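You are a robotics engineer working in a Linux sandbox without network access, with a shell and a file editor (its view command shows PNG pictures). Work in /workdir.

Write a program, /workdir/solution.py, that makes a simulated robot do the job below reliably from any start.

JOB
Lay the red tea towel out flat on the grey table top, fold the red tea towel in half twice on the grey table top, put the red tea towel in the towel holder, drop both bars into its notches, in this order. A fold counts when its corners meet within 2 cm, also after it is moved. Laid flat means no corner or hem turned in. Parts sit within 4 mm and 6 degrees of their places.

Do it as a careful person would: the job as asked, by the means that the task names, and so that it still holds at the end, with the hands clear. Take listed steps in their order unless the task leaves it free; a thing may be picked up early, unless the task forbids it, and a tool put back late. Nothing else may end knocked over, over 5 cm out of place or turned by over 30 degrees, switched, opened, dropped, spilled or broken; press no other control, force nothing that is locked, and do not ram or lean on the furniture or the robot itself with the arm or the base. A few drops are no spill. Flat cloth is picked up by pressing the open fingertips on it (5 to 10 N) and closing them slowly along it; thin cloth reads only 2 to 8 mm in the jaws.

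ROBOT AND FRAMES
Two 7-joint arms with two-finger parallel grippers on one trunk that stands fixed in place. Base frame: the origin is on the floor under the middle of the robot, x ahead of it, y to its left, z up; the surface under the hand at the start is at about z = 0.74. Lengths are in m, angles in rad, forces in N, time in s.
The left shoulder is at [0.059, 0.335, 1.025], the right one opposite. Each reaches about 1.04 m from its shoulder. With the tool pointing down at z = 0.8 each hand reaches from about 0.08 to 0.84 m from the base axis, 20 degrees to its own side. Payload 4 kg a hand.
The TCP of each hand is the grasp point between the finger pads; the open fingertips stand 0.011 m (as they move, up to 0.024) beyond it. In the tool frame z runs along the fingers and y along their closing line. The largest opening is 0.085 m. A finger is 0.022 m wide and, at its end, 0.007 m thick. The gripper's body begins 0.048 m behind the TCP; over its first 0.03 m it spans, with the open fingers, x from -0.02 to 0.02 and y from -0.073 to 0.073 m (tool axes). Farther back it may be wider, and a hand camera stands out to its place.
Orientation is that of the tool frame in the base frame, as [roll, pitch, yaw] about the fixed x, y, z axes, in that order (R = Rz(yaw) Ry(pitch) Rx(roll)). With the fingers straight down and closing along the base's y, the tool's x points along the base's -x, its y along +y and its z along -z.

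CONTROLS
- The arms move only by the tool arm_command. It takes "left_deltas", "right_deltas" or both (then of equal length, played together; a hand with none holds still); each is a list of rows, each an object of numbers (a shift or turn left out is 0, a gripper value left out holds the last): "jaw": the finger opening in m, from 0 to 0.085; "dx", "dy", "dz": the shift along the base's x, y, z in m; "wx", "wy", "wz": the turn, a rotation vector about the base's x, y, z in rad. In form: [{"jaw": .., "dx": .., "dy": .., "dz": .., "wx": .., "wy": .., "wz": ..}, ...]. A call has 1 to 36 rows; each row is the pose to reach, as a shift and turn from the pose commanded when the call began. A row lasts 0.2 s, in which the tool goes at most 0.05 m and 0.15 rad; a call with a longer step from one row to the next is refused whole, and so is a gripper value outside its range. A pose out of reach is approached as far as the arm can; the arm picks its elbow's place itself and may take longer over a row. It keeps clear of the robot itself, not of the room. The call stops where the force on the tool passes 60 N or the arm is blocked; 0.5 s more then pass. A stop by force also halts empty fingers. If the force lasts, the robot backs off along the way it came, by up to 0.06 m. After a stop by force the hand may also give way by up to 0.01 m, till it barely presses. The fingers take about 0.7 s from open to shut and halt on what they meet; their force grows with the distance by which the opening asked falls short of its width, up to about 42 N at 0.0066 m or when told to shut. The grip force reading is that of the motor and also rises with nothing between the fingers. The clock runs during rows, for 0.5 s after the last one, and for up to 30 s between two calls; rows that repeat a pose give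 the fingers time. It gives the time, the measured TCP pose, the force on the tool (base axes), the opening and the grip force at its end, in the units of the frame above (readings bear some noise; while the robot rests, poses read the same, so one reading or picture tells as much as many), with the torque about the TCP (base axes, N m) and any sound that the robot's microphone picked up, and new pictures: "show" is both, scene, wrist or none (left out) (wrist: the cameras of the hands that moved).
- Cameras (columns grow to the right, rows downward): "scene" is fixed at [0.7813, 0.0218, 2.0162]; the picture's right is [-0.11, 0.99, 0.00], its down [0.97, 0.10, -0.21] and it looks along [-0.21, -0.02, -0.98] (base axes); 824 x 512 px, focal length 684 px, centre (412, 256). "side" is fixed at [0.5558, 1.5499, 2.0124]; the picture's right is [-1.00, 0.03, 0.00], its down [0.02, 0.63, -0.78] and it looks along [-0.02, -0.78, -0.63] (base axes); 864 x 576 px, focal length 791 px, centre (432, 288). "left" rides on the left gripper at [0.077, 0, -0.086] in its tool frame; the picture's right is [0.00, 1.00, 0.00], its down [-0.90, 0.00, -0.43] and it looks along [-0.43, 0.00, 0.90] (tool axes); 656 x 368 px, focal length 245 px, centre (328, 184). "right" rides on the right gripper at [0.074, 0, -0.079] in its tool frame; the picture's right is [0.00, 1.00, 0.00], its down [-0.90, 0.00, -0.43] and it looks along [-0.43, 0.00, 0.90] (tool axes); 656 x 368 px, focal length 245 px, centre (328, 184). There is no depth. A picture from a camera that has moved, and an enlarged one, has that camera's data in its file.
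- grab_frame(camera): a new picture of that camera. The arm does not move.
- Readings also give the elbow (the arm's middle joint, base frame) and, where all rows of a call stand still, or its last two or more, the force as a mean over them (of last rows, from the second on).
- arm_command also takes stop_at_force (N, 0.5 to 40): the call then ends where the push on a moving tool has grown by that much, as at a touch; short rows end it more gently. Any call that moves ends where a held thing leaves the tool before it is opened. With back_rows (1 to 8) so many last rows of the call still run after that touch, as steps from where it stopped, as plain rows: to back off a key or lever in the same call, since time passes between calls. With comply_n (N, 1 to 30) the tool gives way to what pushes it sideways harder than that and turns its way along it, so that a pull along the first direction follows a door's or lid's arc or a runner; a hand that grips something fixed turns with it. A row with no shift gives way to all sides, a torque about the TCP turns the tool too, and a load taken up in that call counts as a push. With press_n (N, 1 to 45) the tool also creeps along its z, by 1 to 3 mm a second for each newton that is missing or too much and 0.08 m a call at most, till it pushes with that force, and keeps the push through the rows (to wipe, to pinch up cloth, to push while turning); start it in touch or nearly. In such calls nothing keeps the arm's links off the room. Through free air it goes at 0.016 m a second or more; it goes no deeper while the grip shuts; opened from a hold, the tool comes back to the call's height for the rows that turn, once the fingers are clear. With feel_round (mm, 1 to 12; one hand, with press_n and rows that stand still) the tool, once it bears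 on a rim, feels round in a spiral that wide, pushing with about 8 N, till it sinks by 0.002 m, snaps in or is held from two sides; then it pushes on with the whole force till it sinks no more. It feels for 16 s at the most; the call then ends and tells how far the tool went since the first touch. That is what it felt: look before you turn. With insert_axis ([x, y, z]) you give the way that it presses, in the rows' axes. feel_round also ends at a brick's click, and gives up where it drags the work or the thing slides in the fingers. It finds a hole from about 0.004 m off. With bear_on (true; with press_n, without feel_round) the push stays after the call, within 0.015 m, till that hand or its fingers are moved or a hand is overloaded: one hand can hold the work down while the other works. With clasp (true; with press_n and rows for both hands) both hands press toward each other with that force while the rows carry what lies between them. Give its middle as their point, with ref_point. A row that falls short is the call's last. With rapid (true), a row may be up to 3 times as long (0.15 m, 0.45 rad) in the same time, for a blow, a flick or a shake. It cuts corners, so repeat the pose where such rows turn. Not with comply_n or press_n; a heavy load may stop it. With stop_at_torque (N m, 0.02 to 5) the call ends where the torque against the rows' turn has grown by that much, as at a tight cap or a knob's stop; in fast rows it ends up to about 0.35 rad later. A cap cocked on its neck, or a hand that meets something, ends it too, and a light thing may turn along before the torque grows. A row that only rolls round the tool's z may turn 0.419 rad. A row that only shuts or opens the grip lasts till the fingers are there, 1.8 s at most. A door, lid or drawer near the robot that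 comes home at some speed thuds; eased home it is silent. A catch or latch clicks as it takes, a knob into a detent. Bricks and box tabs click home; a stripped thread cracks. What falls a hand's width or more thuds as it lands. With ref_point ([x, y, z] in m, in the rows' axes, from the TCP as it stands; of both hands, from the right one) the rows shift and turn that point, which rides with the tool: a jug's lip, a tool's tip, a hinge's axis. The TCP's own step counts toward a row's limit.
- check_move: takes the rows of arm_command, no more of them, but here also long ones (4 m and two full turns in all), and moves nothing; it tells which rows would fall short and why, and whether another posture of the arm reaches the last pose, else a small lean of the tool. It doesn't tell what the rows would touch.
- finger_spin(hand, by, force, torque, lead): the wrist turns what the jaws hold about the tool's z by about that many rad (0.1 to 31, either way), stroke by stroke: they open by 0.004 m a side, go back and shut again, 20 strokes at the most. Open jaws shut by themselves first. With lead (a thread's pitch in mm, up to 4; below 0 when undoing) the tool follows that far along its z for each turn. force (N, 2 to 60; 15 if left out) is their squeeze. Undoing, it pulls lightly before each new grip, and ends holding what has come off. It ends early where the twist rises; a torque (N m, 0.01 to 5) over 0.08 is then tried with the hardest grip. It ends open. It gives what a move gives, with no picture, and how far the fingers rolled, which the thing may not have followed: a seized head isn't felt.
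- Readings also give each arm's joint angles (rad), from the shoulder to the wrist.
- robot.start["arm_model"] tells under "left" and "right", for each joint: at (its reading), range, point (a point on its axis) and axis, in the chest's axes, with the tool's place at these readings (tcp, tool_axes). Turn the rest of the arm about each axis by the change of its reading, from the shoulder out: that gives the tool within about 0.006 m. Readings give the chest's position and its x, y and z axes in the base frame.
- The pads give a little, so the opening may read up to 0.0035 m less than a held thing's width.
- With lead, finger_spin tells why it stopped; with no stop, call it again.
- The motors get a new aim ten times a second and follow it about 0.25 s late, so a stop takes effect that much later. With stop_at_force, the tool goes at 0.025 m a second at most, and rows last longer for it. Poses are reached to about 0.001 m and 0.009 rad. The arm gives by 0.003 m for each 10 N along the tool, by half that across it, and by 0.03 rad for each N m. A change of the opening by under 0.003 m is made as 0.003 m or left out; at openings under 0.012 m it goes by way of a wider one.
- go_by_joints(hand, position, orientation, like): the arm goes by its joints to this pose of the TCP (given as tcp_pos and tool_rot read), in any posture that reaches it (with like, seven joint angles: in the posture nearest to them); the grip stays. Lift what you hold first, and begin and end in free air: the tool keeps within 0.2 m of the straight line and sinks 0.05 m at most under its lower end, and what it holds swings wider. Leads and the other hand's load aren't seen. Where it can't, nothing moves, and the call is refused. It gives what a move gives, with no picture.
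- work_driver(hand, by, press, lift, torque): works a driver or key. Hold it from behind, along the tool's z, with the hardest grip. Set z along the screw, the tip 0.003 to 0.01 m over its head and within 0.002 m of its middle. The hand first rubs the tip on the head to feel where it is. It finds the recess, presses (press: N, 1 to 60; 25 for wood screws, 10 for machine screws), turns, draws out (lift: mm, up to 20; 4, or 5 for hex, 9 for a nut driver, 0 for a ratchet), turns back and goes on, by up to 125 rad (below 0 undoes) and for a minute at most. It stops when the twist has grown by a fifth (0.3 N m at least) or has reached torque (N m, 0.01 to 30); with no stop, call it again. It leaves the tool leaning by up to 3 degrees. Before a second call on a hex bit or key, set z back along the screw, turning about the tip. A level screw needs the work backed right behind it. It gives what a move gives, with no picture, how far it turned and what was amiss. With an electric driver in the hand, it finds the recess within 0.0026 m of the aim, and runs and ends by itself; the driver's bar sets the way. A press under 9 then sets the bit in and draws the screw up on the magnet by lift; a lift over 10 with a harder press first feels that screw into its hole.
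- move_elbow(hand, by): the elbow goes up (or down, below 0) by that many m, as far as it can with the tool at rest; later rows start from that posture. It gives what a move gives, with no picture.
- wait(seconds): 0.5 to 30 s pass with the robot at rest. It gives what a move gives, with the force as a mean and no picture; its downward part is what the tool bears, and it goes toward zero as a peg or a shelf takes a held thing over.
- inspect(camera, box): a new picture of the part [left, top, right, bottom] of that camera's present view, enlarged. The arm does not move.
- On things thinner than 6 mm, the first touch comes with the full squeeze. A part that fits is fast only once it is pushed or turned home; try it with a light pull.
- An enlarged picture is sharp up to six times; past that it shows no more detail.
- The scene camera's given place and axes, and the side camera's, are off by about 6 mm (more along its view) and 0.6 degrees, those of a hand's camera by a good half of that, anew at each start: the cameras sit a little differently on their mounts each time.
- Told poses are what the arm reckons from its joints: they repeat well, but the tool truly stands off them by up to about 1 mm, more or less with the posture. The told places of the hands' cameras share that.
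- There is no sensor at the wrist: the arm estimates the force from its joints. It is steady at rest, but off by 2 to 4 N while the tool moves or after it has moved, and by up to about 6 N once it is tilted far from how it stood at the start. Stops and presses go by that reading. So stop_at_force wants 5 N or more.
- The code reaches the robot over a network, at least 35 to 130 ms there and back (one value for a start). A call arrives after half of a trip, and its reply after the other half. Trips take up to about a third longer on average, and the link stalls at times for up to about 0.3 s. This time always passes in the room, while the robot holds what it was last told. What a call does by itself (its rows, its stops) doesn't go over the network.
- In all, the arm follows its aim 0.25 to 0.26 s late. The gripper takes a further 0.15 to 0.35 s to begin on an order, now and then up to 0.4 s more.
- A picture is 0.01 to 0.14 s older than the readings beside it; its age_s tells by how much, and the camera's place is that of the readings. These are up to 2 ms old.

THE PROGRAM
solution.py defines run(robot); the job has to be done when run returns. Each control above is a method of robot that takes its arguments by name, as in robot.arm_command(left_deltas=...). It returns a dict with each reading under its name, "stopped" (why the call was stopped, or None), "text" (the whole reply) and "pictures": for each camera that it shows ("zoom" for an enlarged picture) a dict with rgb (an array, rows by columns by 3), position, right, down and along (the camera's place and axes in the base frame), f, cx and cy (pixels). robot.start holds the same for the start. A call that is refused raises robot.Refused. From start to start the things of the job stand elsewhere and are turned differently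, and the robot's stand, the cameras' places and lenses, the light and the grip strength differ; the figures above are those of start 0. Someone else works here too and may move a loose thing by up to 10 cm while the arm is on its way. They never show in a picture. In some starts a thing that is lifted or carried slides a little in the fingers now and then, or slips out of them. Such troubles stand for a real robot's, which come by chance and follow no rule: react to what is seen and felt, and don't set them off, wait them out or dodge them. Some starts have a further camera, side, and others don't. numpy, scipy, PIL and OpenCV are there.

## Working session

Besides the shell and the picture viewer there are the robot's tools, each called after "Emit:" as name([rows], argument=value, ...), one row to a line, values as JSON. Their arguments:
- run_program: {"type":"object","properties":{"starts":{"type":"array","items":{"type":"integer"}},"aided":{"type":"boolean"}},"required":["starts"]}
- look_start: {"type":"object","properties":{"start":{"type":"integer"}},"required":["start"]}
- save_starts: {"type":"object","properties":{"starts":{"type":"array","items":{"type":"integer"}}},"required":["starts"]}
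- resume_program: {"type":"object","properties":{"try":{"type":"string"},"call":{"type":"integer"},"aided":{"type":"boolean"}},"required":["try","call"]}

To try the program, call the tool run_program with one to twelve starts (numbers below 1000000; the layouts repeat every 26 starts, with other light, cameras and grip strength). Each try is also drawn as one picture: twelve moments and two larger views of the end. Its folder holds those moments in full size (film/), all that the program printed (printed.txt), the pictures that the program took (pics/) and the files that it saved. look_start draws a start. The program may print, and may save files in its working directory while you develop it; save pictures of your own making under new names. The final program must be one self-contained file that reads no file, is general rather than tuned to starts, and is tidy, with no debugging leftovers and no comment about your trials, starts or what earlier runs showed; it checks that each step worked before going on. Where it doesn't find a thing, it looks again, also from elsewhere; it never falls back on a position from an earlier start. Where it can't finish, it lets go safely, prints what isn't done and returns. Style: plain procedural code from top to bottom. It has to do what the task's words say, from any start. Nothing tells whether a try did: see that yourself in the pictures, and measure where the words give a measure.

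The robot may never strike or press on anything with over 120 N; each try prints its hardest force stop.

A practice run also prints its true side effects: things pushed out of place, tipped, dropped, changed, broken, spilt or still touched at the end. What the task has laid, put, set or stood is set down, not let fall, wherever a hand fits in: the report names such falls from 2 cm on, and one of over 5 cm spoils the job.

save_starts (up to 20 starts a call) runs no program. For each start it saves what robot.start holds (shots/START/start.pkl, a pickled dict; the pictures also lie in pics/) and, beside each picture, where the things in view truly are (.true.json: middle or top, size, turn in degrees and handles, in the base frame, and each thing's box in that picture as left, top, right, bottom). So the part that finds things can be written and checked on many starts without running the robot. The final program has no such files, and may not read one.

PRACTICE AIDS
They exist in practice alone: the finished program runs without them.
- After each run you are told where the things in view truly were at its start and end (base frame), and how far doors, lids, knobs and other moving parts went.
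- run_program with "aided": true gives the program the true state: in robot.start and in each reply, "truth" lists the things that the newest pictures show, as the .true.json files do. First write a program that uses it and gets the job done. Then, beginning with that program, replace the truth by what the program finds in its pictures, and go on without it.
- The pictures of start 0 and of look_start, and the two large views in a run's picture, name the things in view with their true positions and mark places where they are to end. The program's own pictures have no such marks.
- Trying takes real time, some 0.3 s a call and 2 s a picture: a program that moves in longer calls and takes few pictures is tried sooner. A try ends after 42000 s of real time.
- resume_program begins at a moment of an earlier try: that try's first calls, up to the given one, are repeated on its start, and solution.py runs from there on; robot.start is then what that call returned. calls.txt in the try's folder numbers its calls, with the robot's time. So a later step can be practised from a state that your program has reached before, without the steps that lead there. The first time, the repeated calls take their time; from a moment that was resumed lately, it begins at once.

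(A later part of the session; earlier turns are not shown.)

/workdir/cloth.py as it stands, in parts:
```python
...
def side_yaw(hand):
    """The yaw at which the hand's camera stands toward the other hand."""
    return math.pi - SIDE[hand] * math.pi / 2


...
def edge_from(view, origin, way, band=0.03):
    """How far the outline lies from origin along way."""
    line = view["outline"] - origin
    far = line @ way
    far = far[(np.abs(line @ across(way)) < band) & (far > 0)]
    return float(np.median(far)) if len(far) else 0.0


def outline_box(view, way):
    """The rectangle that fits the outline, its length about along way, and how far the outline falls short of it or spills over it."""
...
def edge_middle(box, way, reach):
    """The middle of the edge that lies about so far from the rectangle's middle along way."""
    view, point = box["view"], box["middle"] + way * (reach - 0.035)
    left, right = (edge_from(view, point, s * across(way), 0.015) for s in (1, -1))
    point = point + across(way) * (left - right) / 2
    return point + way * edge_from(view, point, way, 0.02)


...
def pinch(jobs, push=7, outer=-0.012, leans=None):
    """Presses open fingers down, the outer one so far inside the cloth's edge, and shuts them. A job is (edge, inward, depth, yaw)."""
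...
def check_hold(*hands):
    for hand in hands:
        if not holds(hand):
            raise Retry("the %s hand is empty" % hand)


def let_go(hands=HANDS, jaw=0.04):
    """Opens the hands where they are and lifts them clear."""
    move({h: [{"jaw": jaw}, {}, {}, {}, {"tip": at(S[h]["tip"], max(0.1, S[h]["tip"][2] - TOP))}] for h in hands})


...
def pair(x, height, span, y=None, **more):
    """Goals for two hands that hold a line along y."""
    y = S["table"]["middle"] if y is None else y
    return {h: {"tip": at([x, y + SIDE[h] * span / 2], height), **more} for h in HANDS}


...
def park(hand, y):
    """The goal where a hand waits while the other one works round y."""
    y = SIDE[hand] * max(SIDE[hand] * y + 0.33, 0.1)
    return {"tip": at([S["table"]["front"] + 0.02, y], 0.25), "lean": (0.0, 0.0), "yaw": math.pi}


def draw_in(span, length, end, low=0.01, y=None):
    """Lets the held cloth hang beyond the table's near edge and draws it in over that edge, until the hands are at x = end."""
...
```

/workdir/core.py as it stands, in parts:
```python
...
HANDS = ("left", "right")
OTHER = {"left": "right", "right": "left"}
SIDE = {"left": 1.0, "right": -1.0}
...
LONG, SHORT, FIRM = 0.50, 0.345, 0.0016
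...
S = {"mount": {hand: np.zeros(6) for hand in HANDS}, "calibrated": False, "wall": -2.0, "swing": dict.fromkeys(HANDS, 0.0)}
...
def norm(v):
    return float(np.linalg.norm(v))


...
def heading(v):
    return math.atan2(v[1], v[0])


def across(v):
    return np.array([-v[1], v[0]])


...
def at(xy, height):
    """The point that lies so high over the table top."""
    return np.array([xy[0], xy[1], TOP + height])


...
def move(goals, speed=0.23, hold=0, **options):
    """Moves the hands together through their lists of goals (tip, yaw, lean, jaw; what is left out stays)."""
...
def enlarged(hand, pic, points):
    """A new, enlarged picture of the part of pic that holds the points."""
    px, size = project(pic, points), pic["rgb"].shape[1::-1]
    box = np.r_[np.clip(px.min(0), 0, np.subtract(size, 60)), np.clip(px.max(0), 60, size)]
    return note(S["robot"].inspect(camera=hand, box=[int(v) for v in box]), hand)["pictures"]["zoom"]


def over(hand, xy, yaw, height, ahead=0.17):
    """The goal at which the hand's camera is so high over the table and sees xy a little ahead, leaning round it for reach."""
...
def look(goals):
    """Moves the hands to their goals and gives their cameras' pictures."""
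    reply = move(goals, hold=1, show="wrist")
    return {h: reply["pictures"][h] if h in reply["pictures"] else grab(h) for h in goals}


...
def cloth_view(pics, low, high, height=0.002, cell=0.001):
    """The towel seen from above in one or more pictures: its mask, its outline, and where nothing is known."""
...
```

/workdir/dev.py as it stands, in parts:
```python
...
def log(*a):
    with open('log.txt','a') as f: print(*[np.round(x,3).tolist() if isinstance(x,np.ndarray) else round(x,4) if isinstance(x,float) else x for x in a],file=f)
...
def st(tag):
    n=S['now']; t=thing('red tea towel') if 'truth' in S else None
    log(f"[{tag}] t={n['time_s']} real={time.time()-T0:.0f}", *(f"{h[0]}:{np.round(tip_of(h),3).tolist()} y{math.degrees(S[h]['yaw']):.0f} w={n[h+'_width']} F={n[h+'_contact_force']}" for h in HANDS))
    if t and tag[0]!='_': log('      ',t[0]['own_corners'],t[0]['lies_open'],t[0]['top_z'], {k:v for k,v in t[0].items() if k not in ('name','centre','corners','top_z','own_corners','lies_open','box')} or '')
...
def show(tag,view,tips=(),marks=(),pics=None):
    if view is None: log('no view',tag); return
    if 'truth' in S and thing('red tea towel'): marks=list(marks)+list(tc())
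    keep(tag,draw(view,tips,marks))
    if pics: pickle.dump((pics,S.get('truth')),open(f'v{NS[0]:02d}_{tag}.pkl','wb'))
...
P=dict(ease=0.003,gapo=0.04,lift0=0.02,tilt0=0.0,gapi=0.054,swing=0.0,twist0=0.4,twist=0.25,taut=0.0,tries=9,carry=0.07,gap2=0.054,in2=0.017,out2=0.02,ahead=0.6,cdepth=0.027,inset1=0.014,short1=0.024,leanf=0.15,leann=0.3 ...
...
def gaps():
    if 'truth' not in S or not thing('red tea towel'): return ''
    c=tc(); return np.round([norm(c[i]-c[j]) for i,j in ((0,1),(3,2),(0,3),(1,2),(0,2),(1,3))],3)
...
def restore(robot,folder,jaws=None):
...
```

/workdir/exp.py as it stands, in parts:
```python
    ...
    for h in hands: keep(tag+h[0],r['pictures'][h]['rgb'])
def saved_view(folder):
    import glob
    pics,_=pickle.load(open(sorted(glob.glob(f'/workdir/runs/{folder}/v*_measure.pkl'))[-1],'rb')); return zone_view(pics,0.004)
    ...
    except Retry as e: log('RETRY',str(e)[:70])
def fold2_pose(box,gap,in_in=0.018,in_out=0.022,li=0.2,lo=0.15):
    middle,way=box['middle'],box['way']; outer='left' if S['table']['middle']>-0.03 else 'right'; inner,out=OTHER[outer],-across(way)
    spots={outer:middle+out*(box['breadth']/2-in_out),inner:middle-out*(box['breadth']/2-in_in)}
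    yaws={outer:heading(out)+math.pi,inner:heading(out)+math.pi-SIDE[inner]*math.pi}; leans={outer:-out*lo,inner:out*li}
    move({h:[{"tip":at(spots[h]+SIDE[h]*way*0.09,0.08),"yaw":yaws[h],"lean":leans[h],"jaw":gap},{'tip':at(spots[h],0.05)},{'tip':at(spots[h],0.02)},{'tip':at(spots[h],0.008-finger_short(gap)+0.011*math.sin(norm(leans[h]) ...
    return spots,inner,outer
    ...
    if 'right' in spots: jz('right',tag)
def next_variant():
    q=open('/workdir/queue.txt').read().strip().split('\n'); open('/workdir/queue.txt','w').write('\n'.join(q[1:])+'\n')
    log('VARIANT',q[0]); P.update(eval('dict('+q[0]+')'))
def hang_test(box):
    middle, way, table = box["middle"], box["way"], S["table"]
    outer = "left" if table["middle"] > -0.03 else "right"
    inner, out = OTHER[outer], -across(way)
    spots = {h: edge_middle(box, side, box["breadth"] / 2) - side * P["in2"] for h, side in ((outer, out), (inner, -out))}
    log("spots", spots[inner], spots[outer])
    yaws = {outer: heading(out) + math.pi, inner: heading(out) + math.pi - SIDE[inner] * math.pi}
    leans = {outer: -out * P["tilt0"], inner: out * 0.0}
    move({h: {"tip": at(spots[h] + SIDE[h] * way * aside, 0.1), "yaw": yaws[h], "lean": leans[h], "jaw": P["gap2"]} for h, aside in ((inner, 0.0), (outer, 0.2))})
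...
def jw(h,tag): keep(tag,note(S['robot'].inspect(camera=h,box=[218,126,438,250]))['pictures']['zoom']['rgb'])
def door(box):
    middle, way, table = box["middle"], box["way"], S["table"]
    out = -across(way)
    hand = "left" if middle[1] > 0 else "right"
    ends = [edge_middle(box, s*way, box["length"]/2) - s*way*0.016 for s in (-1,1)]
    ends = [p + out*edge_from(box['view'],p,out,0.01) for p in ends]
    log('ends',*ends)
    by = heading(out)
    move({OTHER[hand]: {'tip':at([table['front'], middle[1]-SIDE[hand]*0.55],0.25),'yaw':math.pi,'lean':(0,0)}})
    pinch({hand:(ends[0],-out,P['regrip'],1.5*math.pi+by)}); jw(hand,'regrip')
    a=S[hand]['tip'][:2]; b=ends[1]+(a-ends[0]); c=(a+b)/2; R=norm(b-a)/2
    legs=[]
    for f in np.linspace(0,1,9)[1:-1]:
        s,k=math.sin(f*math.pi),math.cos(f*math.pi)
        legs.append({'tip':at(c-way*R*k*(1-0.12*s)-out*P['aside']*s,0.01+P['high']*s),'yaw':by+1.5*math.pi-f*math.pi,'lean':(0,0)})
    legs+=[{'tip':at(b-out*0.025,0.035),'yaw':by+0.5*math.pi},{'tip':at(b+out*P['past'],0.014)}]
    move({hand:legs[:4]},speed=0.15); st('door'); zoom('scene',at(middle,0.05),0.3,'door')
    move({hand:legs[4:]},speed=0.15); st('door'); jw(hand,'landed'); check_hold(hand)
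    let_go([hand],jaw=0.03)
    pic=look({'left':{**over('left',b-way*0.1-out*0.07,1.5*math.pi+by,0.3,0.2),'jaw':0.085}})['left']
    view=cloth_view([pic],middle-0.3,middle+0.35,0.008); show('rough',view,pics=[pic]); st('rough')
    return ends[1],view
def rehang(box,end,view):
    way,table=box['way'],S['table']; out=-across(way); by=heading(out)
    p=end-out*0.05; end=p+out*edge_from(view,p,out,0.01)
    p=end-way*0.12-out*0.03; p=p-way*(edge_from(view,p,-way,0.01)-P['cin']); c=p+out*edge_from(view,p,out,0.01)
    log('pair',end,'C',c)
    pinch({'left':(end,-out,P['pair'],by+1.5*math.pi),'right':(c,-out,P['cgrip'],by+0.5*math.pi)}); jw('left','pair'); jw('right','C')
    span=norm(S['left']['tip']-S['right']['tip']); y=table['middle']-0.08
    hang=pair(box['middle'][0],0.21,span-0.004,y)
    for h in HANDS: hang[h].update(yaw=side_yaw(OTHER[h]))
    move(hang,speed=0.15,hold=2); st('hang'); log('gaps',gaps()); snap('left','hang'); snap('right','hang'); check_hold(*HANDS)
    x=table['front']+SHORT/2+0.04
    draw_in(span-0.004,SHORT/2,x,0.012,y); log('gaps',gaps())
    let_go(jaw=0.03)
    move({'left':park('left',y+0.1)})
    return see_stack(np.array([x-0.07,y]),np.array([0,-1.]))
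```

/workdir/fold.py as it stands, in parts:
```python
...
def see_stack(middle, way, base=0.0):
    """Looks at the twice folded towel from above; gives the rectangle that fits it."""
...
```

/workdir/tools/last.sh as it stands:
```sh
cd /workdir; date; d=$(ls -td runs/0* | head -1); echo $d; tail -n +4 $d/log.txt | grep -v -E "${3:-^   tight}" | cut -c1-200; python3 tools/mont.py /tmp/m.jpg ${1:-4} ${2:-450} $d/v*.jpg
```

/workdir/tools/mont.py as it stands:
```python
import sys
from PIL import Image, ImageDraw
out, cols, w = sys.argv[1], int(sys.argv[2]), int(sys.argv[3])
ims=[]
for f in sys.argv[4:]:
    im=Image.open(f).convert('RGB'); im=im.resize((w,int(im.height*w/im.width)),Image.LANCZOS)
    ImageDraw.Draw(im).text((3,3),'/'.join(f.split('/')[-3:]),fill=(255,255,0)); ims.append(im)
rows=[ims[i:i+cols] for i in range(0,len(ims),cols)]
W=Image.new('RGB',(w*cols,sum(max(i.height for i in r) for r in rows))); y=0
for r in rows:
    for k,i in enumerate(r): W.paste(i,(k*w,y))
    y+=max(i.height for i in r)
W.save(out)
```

View /tmp/m.jpg

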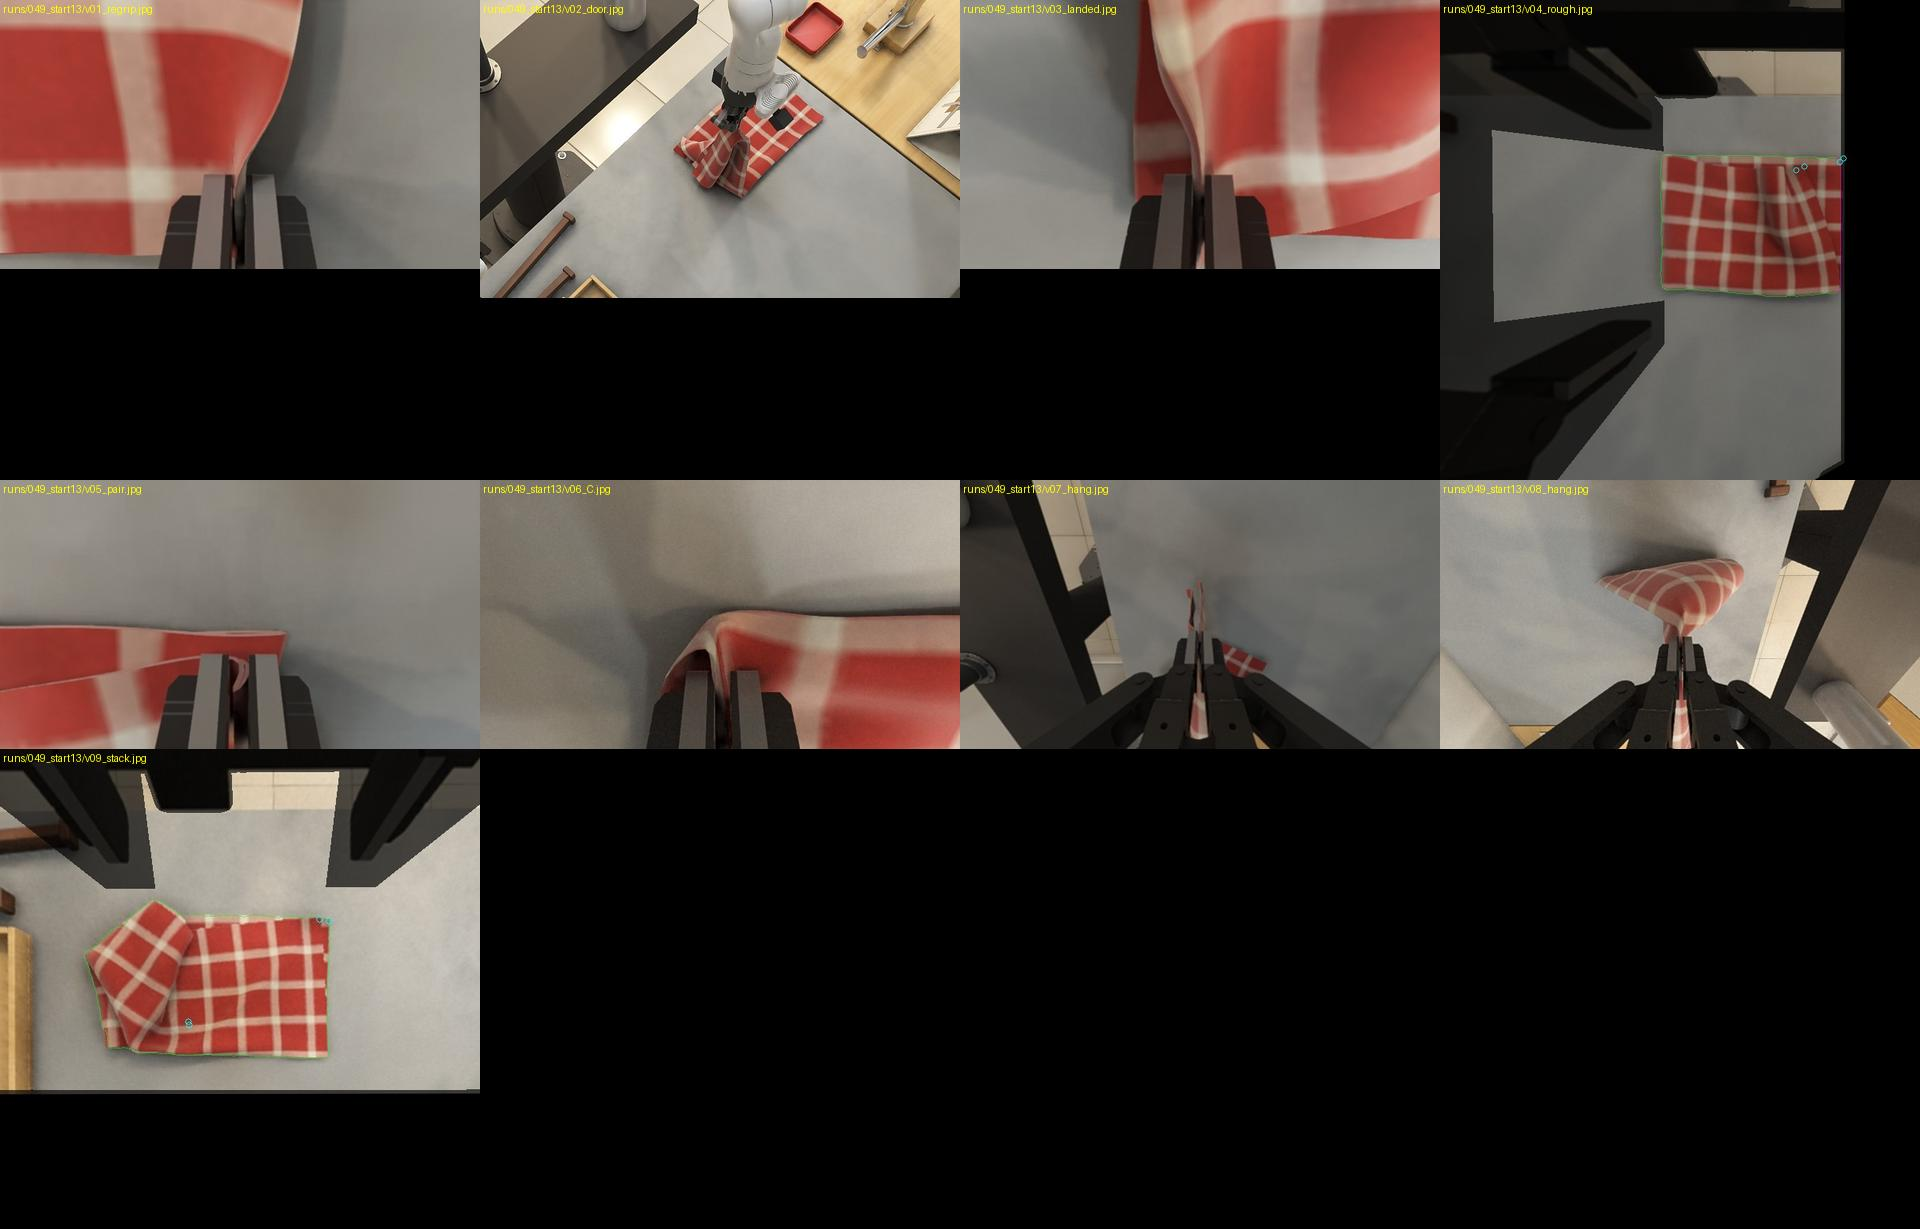

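```bash
cd /workdir; cp exp.py tools/exp_049.py; python3 - <<'E'
s=open('exp.py').read()
keep=s[s.index('def saved_view'):s.index('def fold2_pose')]+s[s.index('def next_variant'):s.index('def hang_test')]+s[s.index('def jw'):s.index('def door')]
new='''def door(box):
    middle, way, table = box["middle"], box["way"], S["table"]
    out = -across(way)
    hand = "left" if middle[1] > 0 else "right"
    ends = [edge_middle(box, s*way, box["length"]/2) - s*way*P['einset'] for s in (-1,1)]
    ends = [p + out*edge_from(box['view'],p,out,0.01) for p in ends]
    log('ends',*ends)
    by = heading(out)
    move({OTHER[hand]: {'tip':at([table['front'], middle[1]-SIDE[hand]*0.55],0.25),'yaw':math.pi,'lean':(0,0)}})
    pinch({hand:(ends[0],-out,P['regrip'],1.5*math.pi+by)}); jw(hand,'regrip')
    a=S[hand]['tip'][:2]; b=ends[1]+(a-ends[0])+way*P['beyond']; c=(a+b)/2; R=norm(b-a)/2
    legs=[]
    for f in np.linspace(0,1,9)[1:-1]:
        s,k=math.sin(f*math.pi),math.cos(f*math.pi)
        legs.append({'tip':at(c-way*R*k*(1-0.12*s)-out*P['aside']*s,0.01+P['high']*s),'yaw':by+1.5*math.pi-f*math.pi,'lean':(0,0)})
    legs+=[{'tip':at(b-out*0.025,0.035),'yaw':by+0.5*math.pi},{'tip':at(b+out*P['past'],0.012)}]
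    move({hand:legs},speed=0.15); st('door'); jw(hand,'landed'); check_hold(hand)
    let_go([hand],jaw=0.03)
    pic=look({'left':{**over('left',middle+way*0.123,math.pi+by,0.32,0.2),'jaw':0.085}})['left']
    view=cloth_view([pic],middle-0.3,middle+0.35,0.006); show('rough',view,pics=[pic]); st('rough')
    keep('roughz',enlarged('left',pic,[at(b+[u,v],0) for u in (-.04,.04) for v in (-.05,.05)])['rgb'])
    return ends[1],view
def rehang(box,end,view):
    way,table=box['way'],S['table']; out=-across(way); by=heading(out)
    p=end-out*0.04-way*0.05; p=p+way*(edge_from(view,p,way,0.02)-P['pinset']); end=p+out*edge_from(view,p,out,0.012)
    p=end-way*0.12-out*0.03; p=p-way*(edge_from(view,p,-way,0.01)-P['cin']); c=p+out*edge_from(view,p,out,0.01)
    log('pair',end,'C',c)
    pinch({'left':(end,-out,P['pair'],by+1.5*math.pi),'right':(c,-out,P['cgrip'],by+0.5*math.pi)},leans={'left':-out*P['plean'],'right':-out*P['clean']}); jw('left','pair'); jw('right','C')
    span=norm(S['left']['tip']-S['right']['tip']); y=table['middle']-0.08
    hang=pair(box['middle'][0],0.21,span-0.002,y,lean=(0,0))
    for h in HANDS: hang[h].update(yaw=side_yaw(OTHER[h]))
    move(hang,speed=0.15,hold=2); st('hang'); log('gaps',gaps()); jw('left','hang'); jw('right','hang'); check_hold(*HANDS)
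    x=table['front']+SHORT/2+0.04
    draw_in(span-0.002,SHORT/2,x,0.012,y); log('gaps',gaps())
    let_go(jaw=0.03)
    move({'left':park('left',y+0.1)})
    return see_stack(np.array([x-0.07,y]),np.array([0,-1.]))
'''
open('exp.py','w').write(keep+new)
E
cat > solution.py <<'E'
for f in ('core','find','cloth','fold','bars','main','dev','exp'): exec(open(f'/workdir/{f}.py').read())
def run(robot):
    restore(robot,'030_start13'); P.update(einset=0.018,pinset=0.02,beyond=0.005,regrip=0.022,pair=0.024,cgrip=0.026,cin=0.028,aside=0.06,high=0.17,past=0.0,plean=0.11,clean=0.11); next_variant()
    try:
        box=outline_box(saved_view('030_start13'),[0,1.])
        rehang(box,*door(box)); st('stack')
    except (Trouble,Retry) as why: log('TROUBLE',why)
E
echo "x=1" > queue.txt; python3 tools/names.py core.py find.py cloth.py fold.py bars.py main.py dev.py exp.py solution.py
```

```text
unused: ['START', 'begin', 'drop_bars', 'find_holder', 'find_zone', 'first_fold', 'into_holder', 'lay_flat', 'level_yaw', 'on_plane', 'second_fold', 'set_table', 'snap', 'tryit']
```

Emit:
resume_program(try="030_start13", call=64, aided=true)

```text
start 13: the program ran to its end; ended at 257 s after 23 calls; force stops 0; side effects: none; picture: runs/050_start13/film.png
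truly, at the start (base frame, m): red tea towel middle [0.476, 0.128, 0.765], its own corners [[0.43, 0.209, 0.746], [0.386, 0.098, 0.741], [0.46, 0.003, 0.782], [0.596, 0.232, 0.741]], 19% lying open; grey table top top [0.628, -0.024, 0.74], turned -90.0 degrees; towel holder top [0.568, -0.324, 0.748], turned -90.0 degrees; dark wooden bar middle [0.334, -0.237, 0.751], turned 6.0 degrees; dark wooden bar middle [0.403, -0.319, 0.751], turned -180.0 degrees; towel holder middle [0.568, -0.324, 0.77], turned -90.0 degrees
truly, at the end (base frame, m): red tea towel middle [0.504, 0.052, 0.749], its own corners [[0.537, 0.072, 0.744], [0.533, 0.069, 0.742], [0.444, 0.228, 0.75], [0.428, 0.22, 0.751]], 27% lying open; grey table top top [0.628, -0.024, 0.74], turned -90.0 degrees; towel holder top [0.568, -0.324, 0.748], turned -90.0 degrees; dark wooden bar middle [0.334, -0.237, 0.751], turned 6.0 degrees; dark wooden bar middle [0.403, -0.319, 0.751], turned -180.0 degrees; tap handle middle [0.478, 0.724, 0.892], turned -90.0 degrees; scrap dish middle [0.393, 0.584, 0.751], turned -90.0 degrees; ribbed cover nut middle [0.518, 0.724, 0.852], turned -90.0 degrees; scaled cartridge middle [0.466, 0.869, 0.774], turned -90.0 degrees
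```

```bash
cd /workdir; bash tools/last.sh 4 480
```

```text
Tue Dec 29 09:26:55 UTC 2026
runs/050_start13
VARIANT x=1
box [0.456, 0.19] 90.0 0.4936 0.1783 0.0079 0.0062 [0.001, 0.008, 0.003, 0.004] [0.501, 0.19] free 1.0
ends [0.55, -0.039] [0.551, 0.418]
   elbow left 0.414 0.1987 0.218 1.6 None
   elbow left 0.414 -0.6516 -0.644 4.5 None
[shut] t=216.1 real=87 l:[0.53, -0.04, 0.743] y270 w=0.0033 F=[1.9, 1.0, 7.2] r:[0.369, -0.36, 0.99] y180 w=0.0852 F=[-2.3, 1.0, -0.5]
       [[0.372, 0.436, 0.754], [0.376, 0.43, 0.751], [0.378, -0.061, 0.741], [0.378, -0.056, 0.743]] 0.5 0.754 
[door] t=222.1 real=164 l:[0.529, 0.423, 0.748] y90 w=0.0027 F=[-1.6, -0.2, 1.0] r:[0.369, -0.36, 0.99] y180 w=0.0852 F=[-1.8, 0.5, -0.9]
       [[0.366, 0.436, 0.754], [0.371, 0.431, 0.751], [0.372, 0.4, 0.748], [0.383, 0.37, 0.748]] 0.25 0.774 
[rough] t=228.0 real=203 l:[0.444, 0.313, 0.953] y180 w=0.0852 F=[0.5, -0.4, 0.1] r:[0.369, -0.36, 0.99] y180 w=0.0852 F=[-0.9, 0.9, -0.4]
       [[0.361, 0.433, 0.754], [0.366, 0.428, 0.751], [0.367, 0.397, 0.748], [0.379, 0.367, 0.749]] 0.26 0.774 
pair [0.539, 0.423] C [0.548, 0.223]
[shut] t=237.1 real=278 l:[0.517, 0.422, 0.744] y270 w=0.0027 F=[1.7, -1.6, 5.9] r:[0.524, 0.227, 0.748] y90 w=0.0036 F=[1.2, 3.5, 7.3]
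       [[0.358, 0.431, 0.754], [0.363, 0.427, 0.751], [0.377, 0.431, 0.754], [0.378, 0.366, 0.744]] 0.24 0.762 
   off right 0.0092  []
[hang] t=241.5 real=371 l:[0.454, 0.206, 0.947] y270 w=0.0027 F=[-0.5, 0.5, 0.1] r:[0.452, 0.011, 0.942] y90 w=0.0027 F=[-2.0, 2.1, -1.0]
       [[0.438, 0.11, 0.751], [0.44, 0.105, 0.748], [0.43, 0.229, 0.806], [0.439, 0.207, 0.784]] 0.12 0.957 
gaps [0.006, 0.032, 0.102, 0.137, 0.131, 0.108]
[over] t=244.4 real=426 l:[0.239, 0.206, 0.819] y270 w=0.0027 F=[-0.3, 0.4, -0.4] r:[0.24, 0.012, 0.819] y90 w=0.0027 F=[-1.1, 0.4, 0.9]
       [[0.312, 0.078, 0.75], [0.31, 0.072, 0.747], [0.224, 0.229, 0.681], [0.228, 0.208, 0.656]] 0.12 0.83 
[laid] t=247.5 real=482 l:[0.583, 0.206, 0.752] y270 w=0.0024 F=[-1.4, 0.5, 1.4] r:[0.584, 0.013, 0.754] y90 w=0.0027 F=[-2.9, 0.2, 2.5]
       [[0.545, 0.075, 0.743], [0.541, 0.072, 0.741], [0.442, 0.224, 0.749], [0.427, 0.216, 0.751]] 0.25 0.784 
gaps [0.005, 0.017, 0.184, 0.182, 0.181, 0.184]
gaps [0.005, 0.018, 0.184, 0.182, 0.182, 0.184]
box [0.505, 0.092] -94.6 0.2706 0.1751 0.0184 0.0155 [0.013, 0.004, 0.01, 0.024] [0.29, 0.185] free 1.0
[stack] t=256.6 real=538 l:[0.39, 0.539, 0.99] y180 w=0.0297 F=[-0.8, 1.2, -0.6] r:[0.501, 0.109, 0.953] y180 w=0.0852 F=[-1.1, 0.7, -0.7]
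       [[0.537, 0.072, 0.744], [0.533, 0.069, 0.742], [0.444, 0.228, 0.75], [0.428, 0.22, 0.751]] 0.27 0.781 
```

View /tmp/m.jpg

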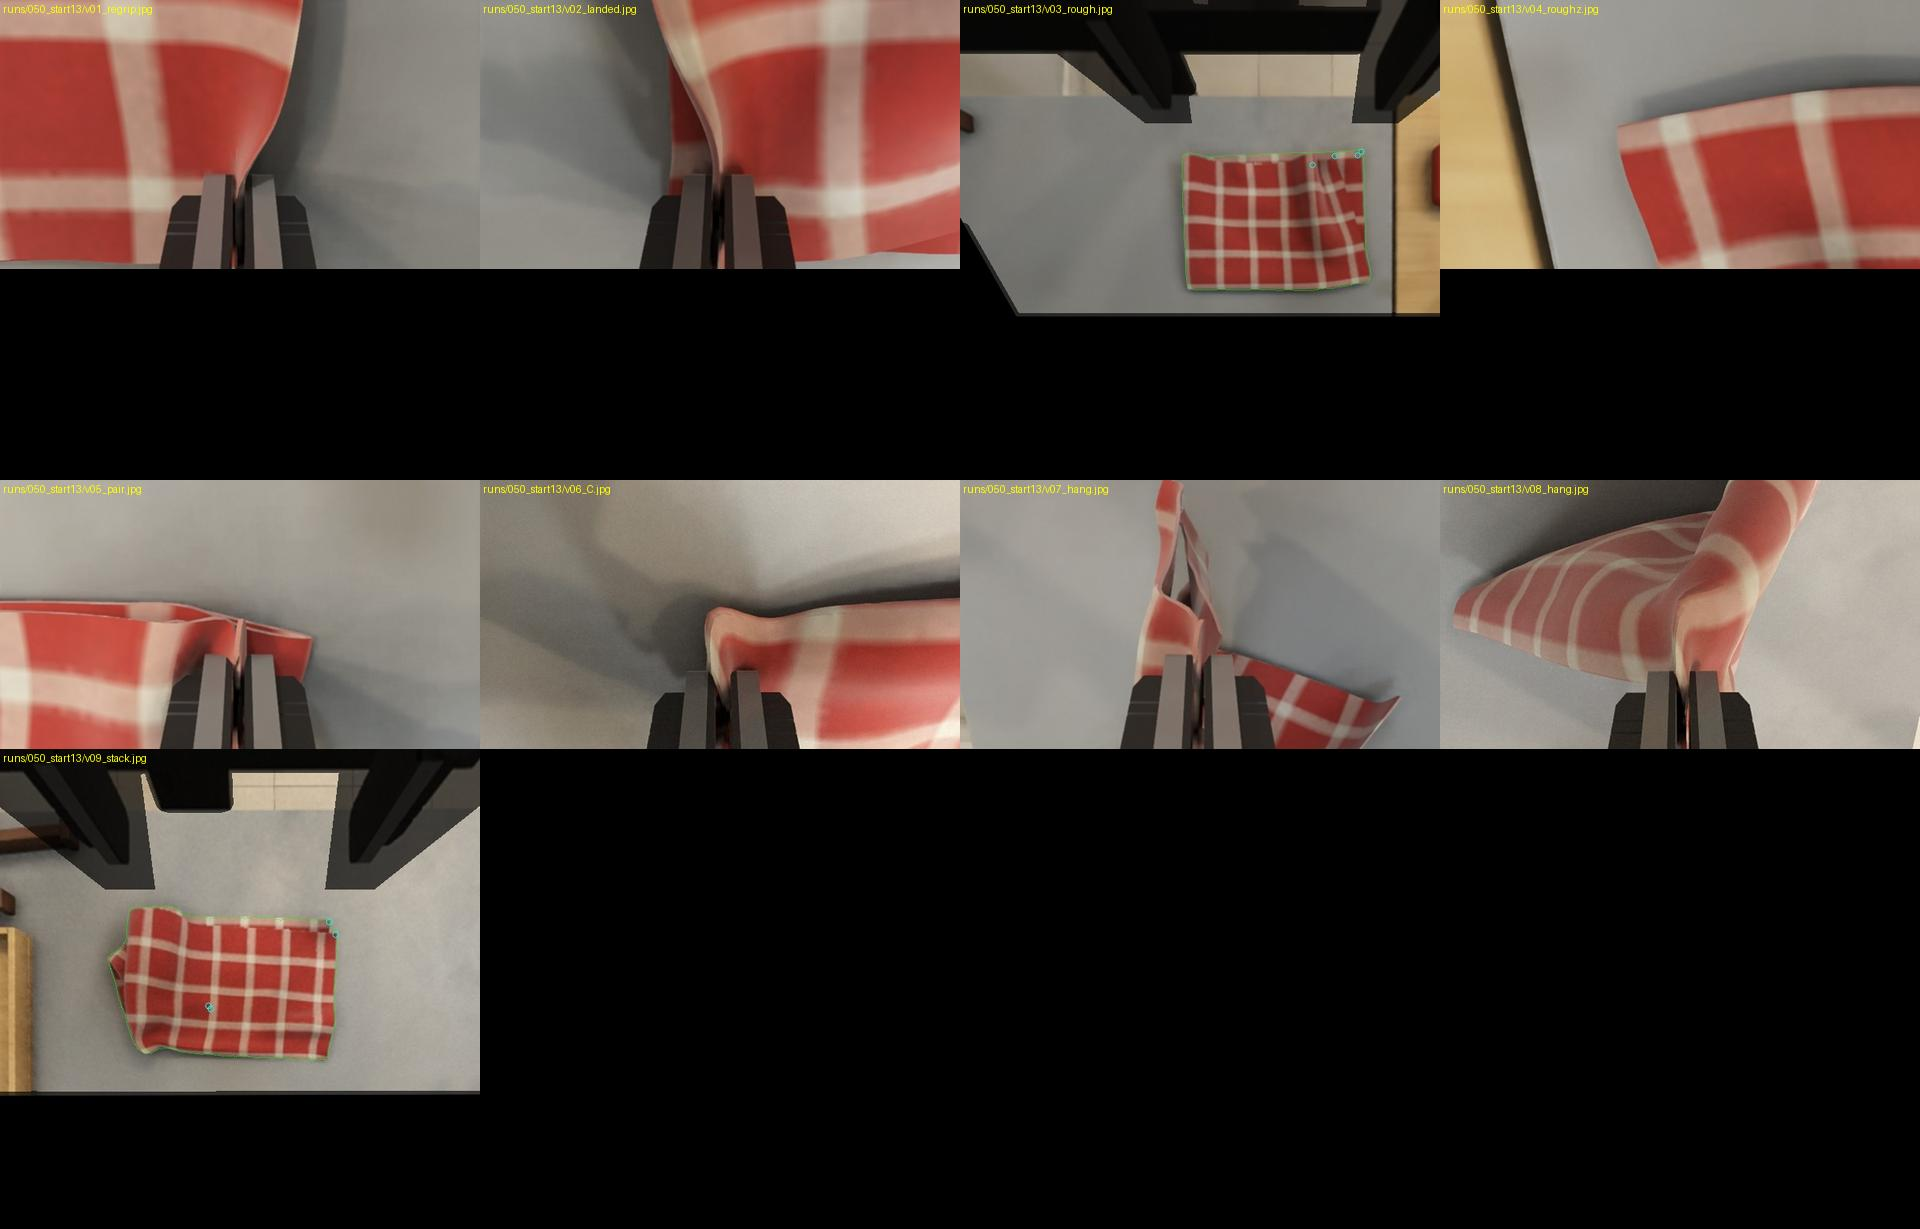

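```bash
cd /workdir
python3 - <<'E'
s=open('exp.py').read()
s=s.replace("""    pinch({hand:(ends[0],-out,P['regrip'],1.5*math.pi+by)}); jw(hand,'regrip')
""","""    pinch({'left':(ends[1],-out,P['curl'],1.5*math.pi+by)}); jw('left','curl')
    e2=S['left']['tip'][:2]
    move({'left':[{'tip':at(e2,0.007),'lean':out*P['bend']},{'tip':at(e2,0.008),'lean':(0,0)}]},speed=0.1)
    let_go(['left'],jaw=0.014); st('curled'); jw('left','curled')
    pinch({hand:(ends[0],-out,P['regrip'],1.5*math.pi+by)}); jw(hand,'regrip')
""")
s=s.replace("b=ends[1]+(a-ends[0])+way*P['beyond']","b=e2+way*P['beyond']")
s=s.replace("{'tip':at(b-out*0.025,0.035),'yaw':by+0.5*math.pi},{'tip':at(b+out*P['past'],0.012)}","{'tip':at(b-out*0.025,0.035),'yaw':by+0.5*math.pi},{'tip':at(b-out*0.008,0.015)},{'tip':at(b+out*P['past'],0.012)}")
s=s.replace("let_go([hand],jaw=0.03)\n    pic","let_go([hand],jaw=0.014)\n    pic")
s=s.replace("    return ends[1],view","    return e2,view")
s=s.replace("""    p=end-out*0.04-way*0.05; p=p+way*(edge_from(view,p,way,0.02)-P['pinset']); end=p+out*edge_from(view,p,out,0.012)
""","""    p=end-out*0.02-way*0.05; p=p+way*(edge_from(view,p,way,0.02)-P['pinset']); log('edge',p+out*edge_from(view,p,out,0.012)); end=p+out*(0.02+0.024)
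""")
open('exp.py','w').write(s)
s=open('solution.py').read().replace("plean=0.11,clean=0.11","plean=0.0,clean=0.0,curl=0.024,bend=0.5").replace("pair=0.024","pair=0.027").replace("beyond=0.005","beyond=0.002").replace("past=0.0,","past=-0.002,")
open('solution.py','w').write(s)
E
echo "x=1" > queue.txt; python3 tools/names.py core.py find.py cloth.py fold.py bars.py main.py dev.py exp.py solution.py
```

```text
unused: ['START', 'begin', 'drop_bars', 'find_holder', 'find_zone', 'first_fold', 'into_holder', 'lay_flat', 'level_yaw', 'on_plane', 'second_fold', 'set_table', 'snap', 'tryit']
```

Emit:
resume_program(try="030_start13", call=64, aided=true)

```text
start 13: the program ran to its end; ended at 273 s after 29 calls; force stops 0; side effects: none; picture: runs/051_start13/film.png
truly, at the start (base frame, m): red tea towel middle [0.476, 0.128, 0.765], its own corners [[0.43, 0.209, 0.746], [0.386, 0.098, 0.741], [0.46, 0.003, 0.782], [0.596, 0.232, 0.741]], 19% lying open; grey table top top [0.628, -0.024, 0.74], turned -90.0 degrees; towel holder top [0.568, -0.324, 0.748], turned -90.0 degrees; dark wooden bar middle [0.334, -0.237, 0.751], turned 6.0 degrees; dark wooden bar middle [0.403, -0.319, 0.751], turned -180.0 degrees; towel holder middle [0.568, -0.324, 0.77], turned -90.0 degrees
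truly, at the end (base frame, m): red tea towel middle [0.508, 0.103, 0.744], its own corners [[0.422, 0.22, 0.752], [0.422, 0.216, 0.748], [0.425, 0.213, 0.761], [0.424, 0.216, 0.757]], 25% lying open; grey table top top [0.628, -0.024, 0.74], turned -90.0 degrees; towel holder top [0.568, -0.324, 0.748], turned -90.0 degrees; dark wooden bar middle [0.334, -0.237, 0.751], turned 6.0 degrees; dark wooden bar middle [0.403, -0.319, 0.751], turned -180.0 degrees; tap handle middle [0.478, 0.724, 0.892], turned -90.0 degrees; scrap dish middle [0.393, 0.584, 0.751], turned -90.0 degrees; ribbed cover nut middle [0.518, 0.724, 0.852], turned -90.0 degrees; scaled cartridge middle [0.466, 0.869, 0.774], turned -90.0 degrees
```

```bash
cd /workdir; bash tools/last.sh 4 480 'tight|elbow'
```

```text
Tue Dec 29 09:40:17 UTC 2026
runs/051_start13
VARIANT x=1
box [0.456, 0.19] 90.0 0.4936 0.1783 0.0079 0.0062 [0.001, 0.008, 0.003, 0.004] [0.501, 0.19] free 1.0
ends [0.55, -0.039] [0.551, 0.418]
[shut] t=215.9 real=89 l:[0.529, 0.418, 0.743] y270 w=0.0027 F=[2.8, 2.2, 7.1] r:[0.37, -0.359, 0.99] y180 w=0.0852 F=[-1.8, 1.0, 0.0]
       [[0.375, 0.437, 0.754], [0.379, 0.431, 0.751], [0.375, -0.059, 0.741], [0.375, -0.055, 0.743]] 0.5 0.755 
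[curled] t=221.9 real=155 l:[0.527, 0.418, 0.839] y270 w=0.0135 F=[-0.9, 1.0, -1.3] r:[0.37, -0.359, 0.99] y180 w=0.0852 F=[-1.7, 0.2, -1.1]
       [[0.372, 0.436, 0.754], [0.377, 0.43, 0.751], [0.375, -0.059, 0.741], [0.375, -0.055, 0.743]] 0.51 0.754 
[shut] t=229.9 real=203 l:[0.53, -0.039, 0.743] y270 w=0.0039 F=[2.2, 0.9, 6.0] r:[0.37, -0.359, 0.99] y180 w=0.0852 F=[-1.7, 0.5, -0.9]
       [[0.372, 0.436, 0.754], [0.376, 0.43, 0.751], [0.379, -0.06, 0.741], [0.379, -0.055, 0.743]] 0.5 0.754 
[door] t=235.9 real=272 l:[0.524, 0.42, 0.747] y90 w=0.0033 F=[-0.9, 0.0, 0.6] r:[0.37, -0.359, 0.99] y180 w=0.0852 F=[-1.4, 0.6, -0.8]
       [[0.371, 0.436, 0.754], [0.375, 0.43, 0.751], [0.375, 0.384, 0.755], [0.381, 0.358, 0.748]] 0.25 0.773 
[rough] t=242.4 real=307 l:[0.444, 0.314, 0.954] y180 w=0.0852 F=[-0.3, 1.3, -1.1] r:[0.37, -0.359, 0.99] y180 w=0.0852 F=[-1.9, 0.8, 0.0]
       [[0.371, 0.436, 0.754], [0.375, 0.43, 0.751], [0.375, 0.383, 0.755], [0.381, 0.358, 0.748]] 0.25 0.774 
edge [0.547, 0.419]
pair [0.553, 0.419] C [0.545, 0.219]
[shut] t=250.8 real=373 l:[0.528, 0.418, 0.745] y270 w=0.0051 F=[0.7, -1.0, 6.2] r:[0.521, 0.22, 0.746] y90 w=0.0024 F=[0.0, 2.1, 6.7]
       [[0.373, 0.434, 0.754], [0.377, 0.429, 0.751], [0.377, 0.381, 0.754], [0.384, 0.356, 0.748]] 0.23 0.773 
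[hang] t=254.2 real=421 l:[0.454, 0.208, 0.946] y270 w=0.0036 F=[1.1, 0.7, 0.7] r:[0.454, 0.01, 0.944] y90 w=0.0021 F=[-2.3, 1.4, -1.1]
       [[0.454, 0.222, 0.779], [0.463, 0.212, 0.781], [0.428, 0.214, 0.787], [0.433, 0.213, 0.784]] 0.06 0.956 
gaps [0.014, 0.006, 0.023, 0.036, 0.028, 0.03]
[over] t=257.9 real=465 l:[0.24, 0.206, 0.821] y270 w=0.0036 F=[0.3, 0.6, 0.0] r:[0.241, 0.01, 0.821] y90 w=0.0021 F=[-1.0, 1.3, -0.2]
       [[0.253, 0.221, 0.655], [0.259, 0.211, 0.658], [0.226, 0.213, 0.662], [0.23, 0.215, 0.659]] 0.06 0.833 
[laid] t=261.7 real=521 l:[0.582, 0.207, 0.752] y270 w=0.0036 F=[-0.7, 0.2, -0.7] r:[0.582, 0.011, 0.752] y90 w=0.0021 F=[-1.9, 0.7, -0.2]
       [[0.422, 0.22, 0.752], [0.422, 0.216, 0.748], [0.425, 0.213, 0.76], [0.424, 0.216, 0.757]] 0.24 0.765 
gaps [0.006, 0.004, 0.007, 0.013, 0.011, 0.009]
gaps [0.006, 0.005, 0.007, 0.014, 0.012, 0.009]
box [0.511, 0.102] -88.2 0.2455 0.1769 0.0053 0.0039 [0.002, 0.001, 0.005, 0.008] [0.252, 0.18] free 1.0
[stack] t=272.8 real=575 l:[0.391, 0.539, 0.99] y180 w=0.0303 F=[-0.2, -0.5, -0.8] r:[0.5, 0.109, 0.954] y180 w=0.0852 F=[-1.2, -0.6, -1.4]
       [[0.422, 0.22, 0.752], [0.422, 0.216, 0.748], [0.425, 0.213, 0.761], [0.424, 0.216, 0.757]] 0.25 0.761 
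```

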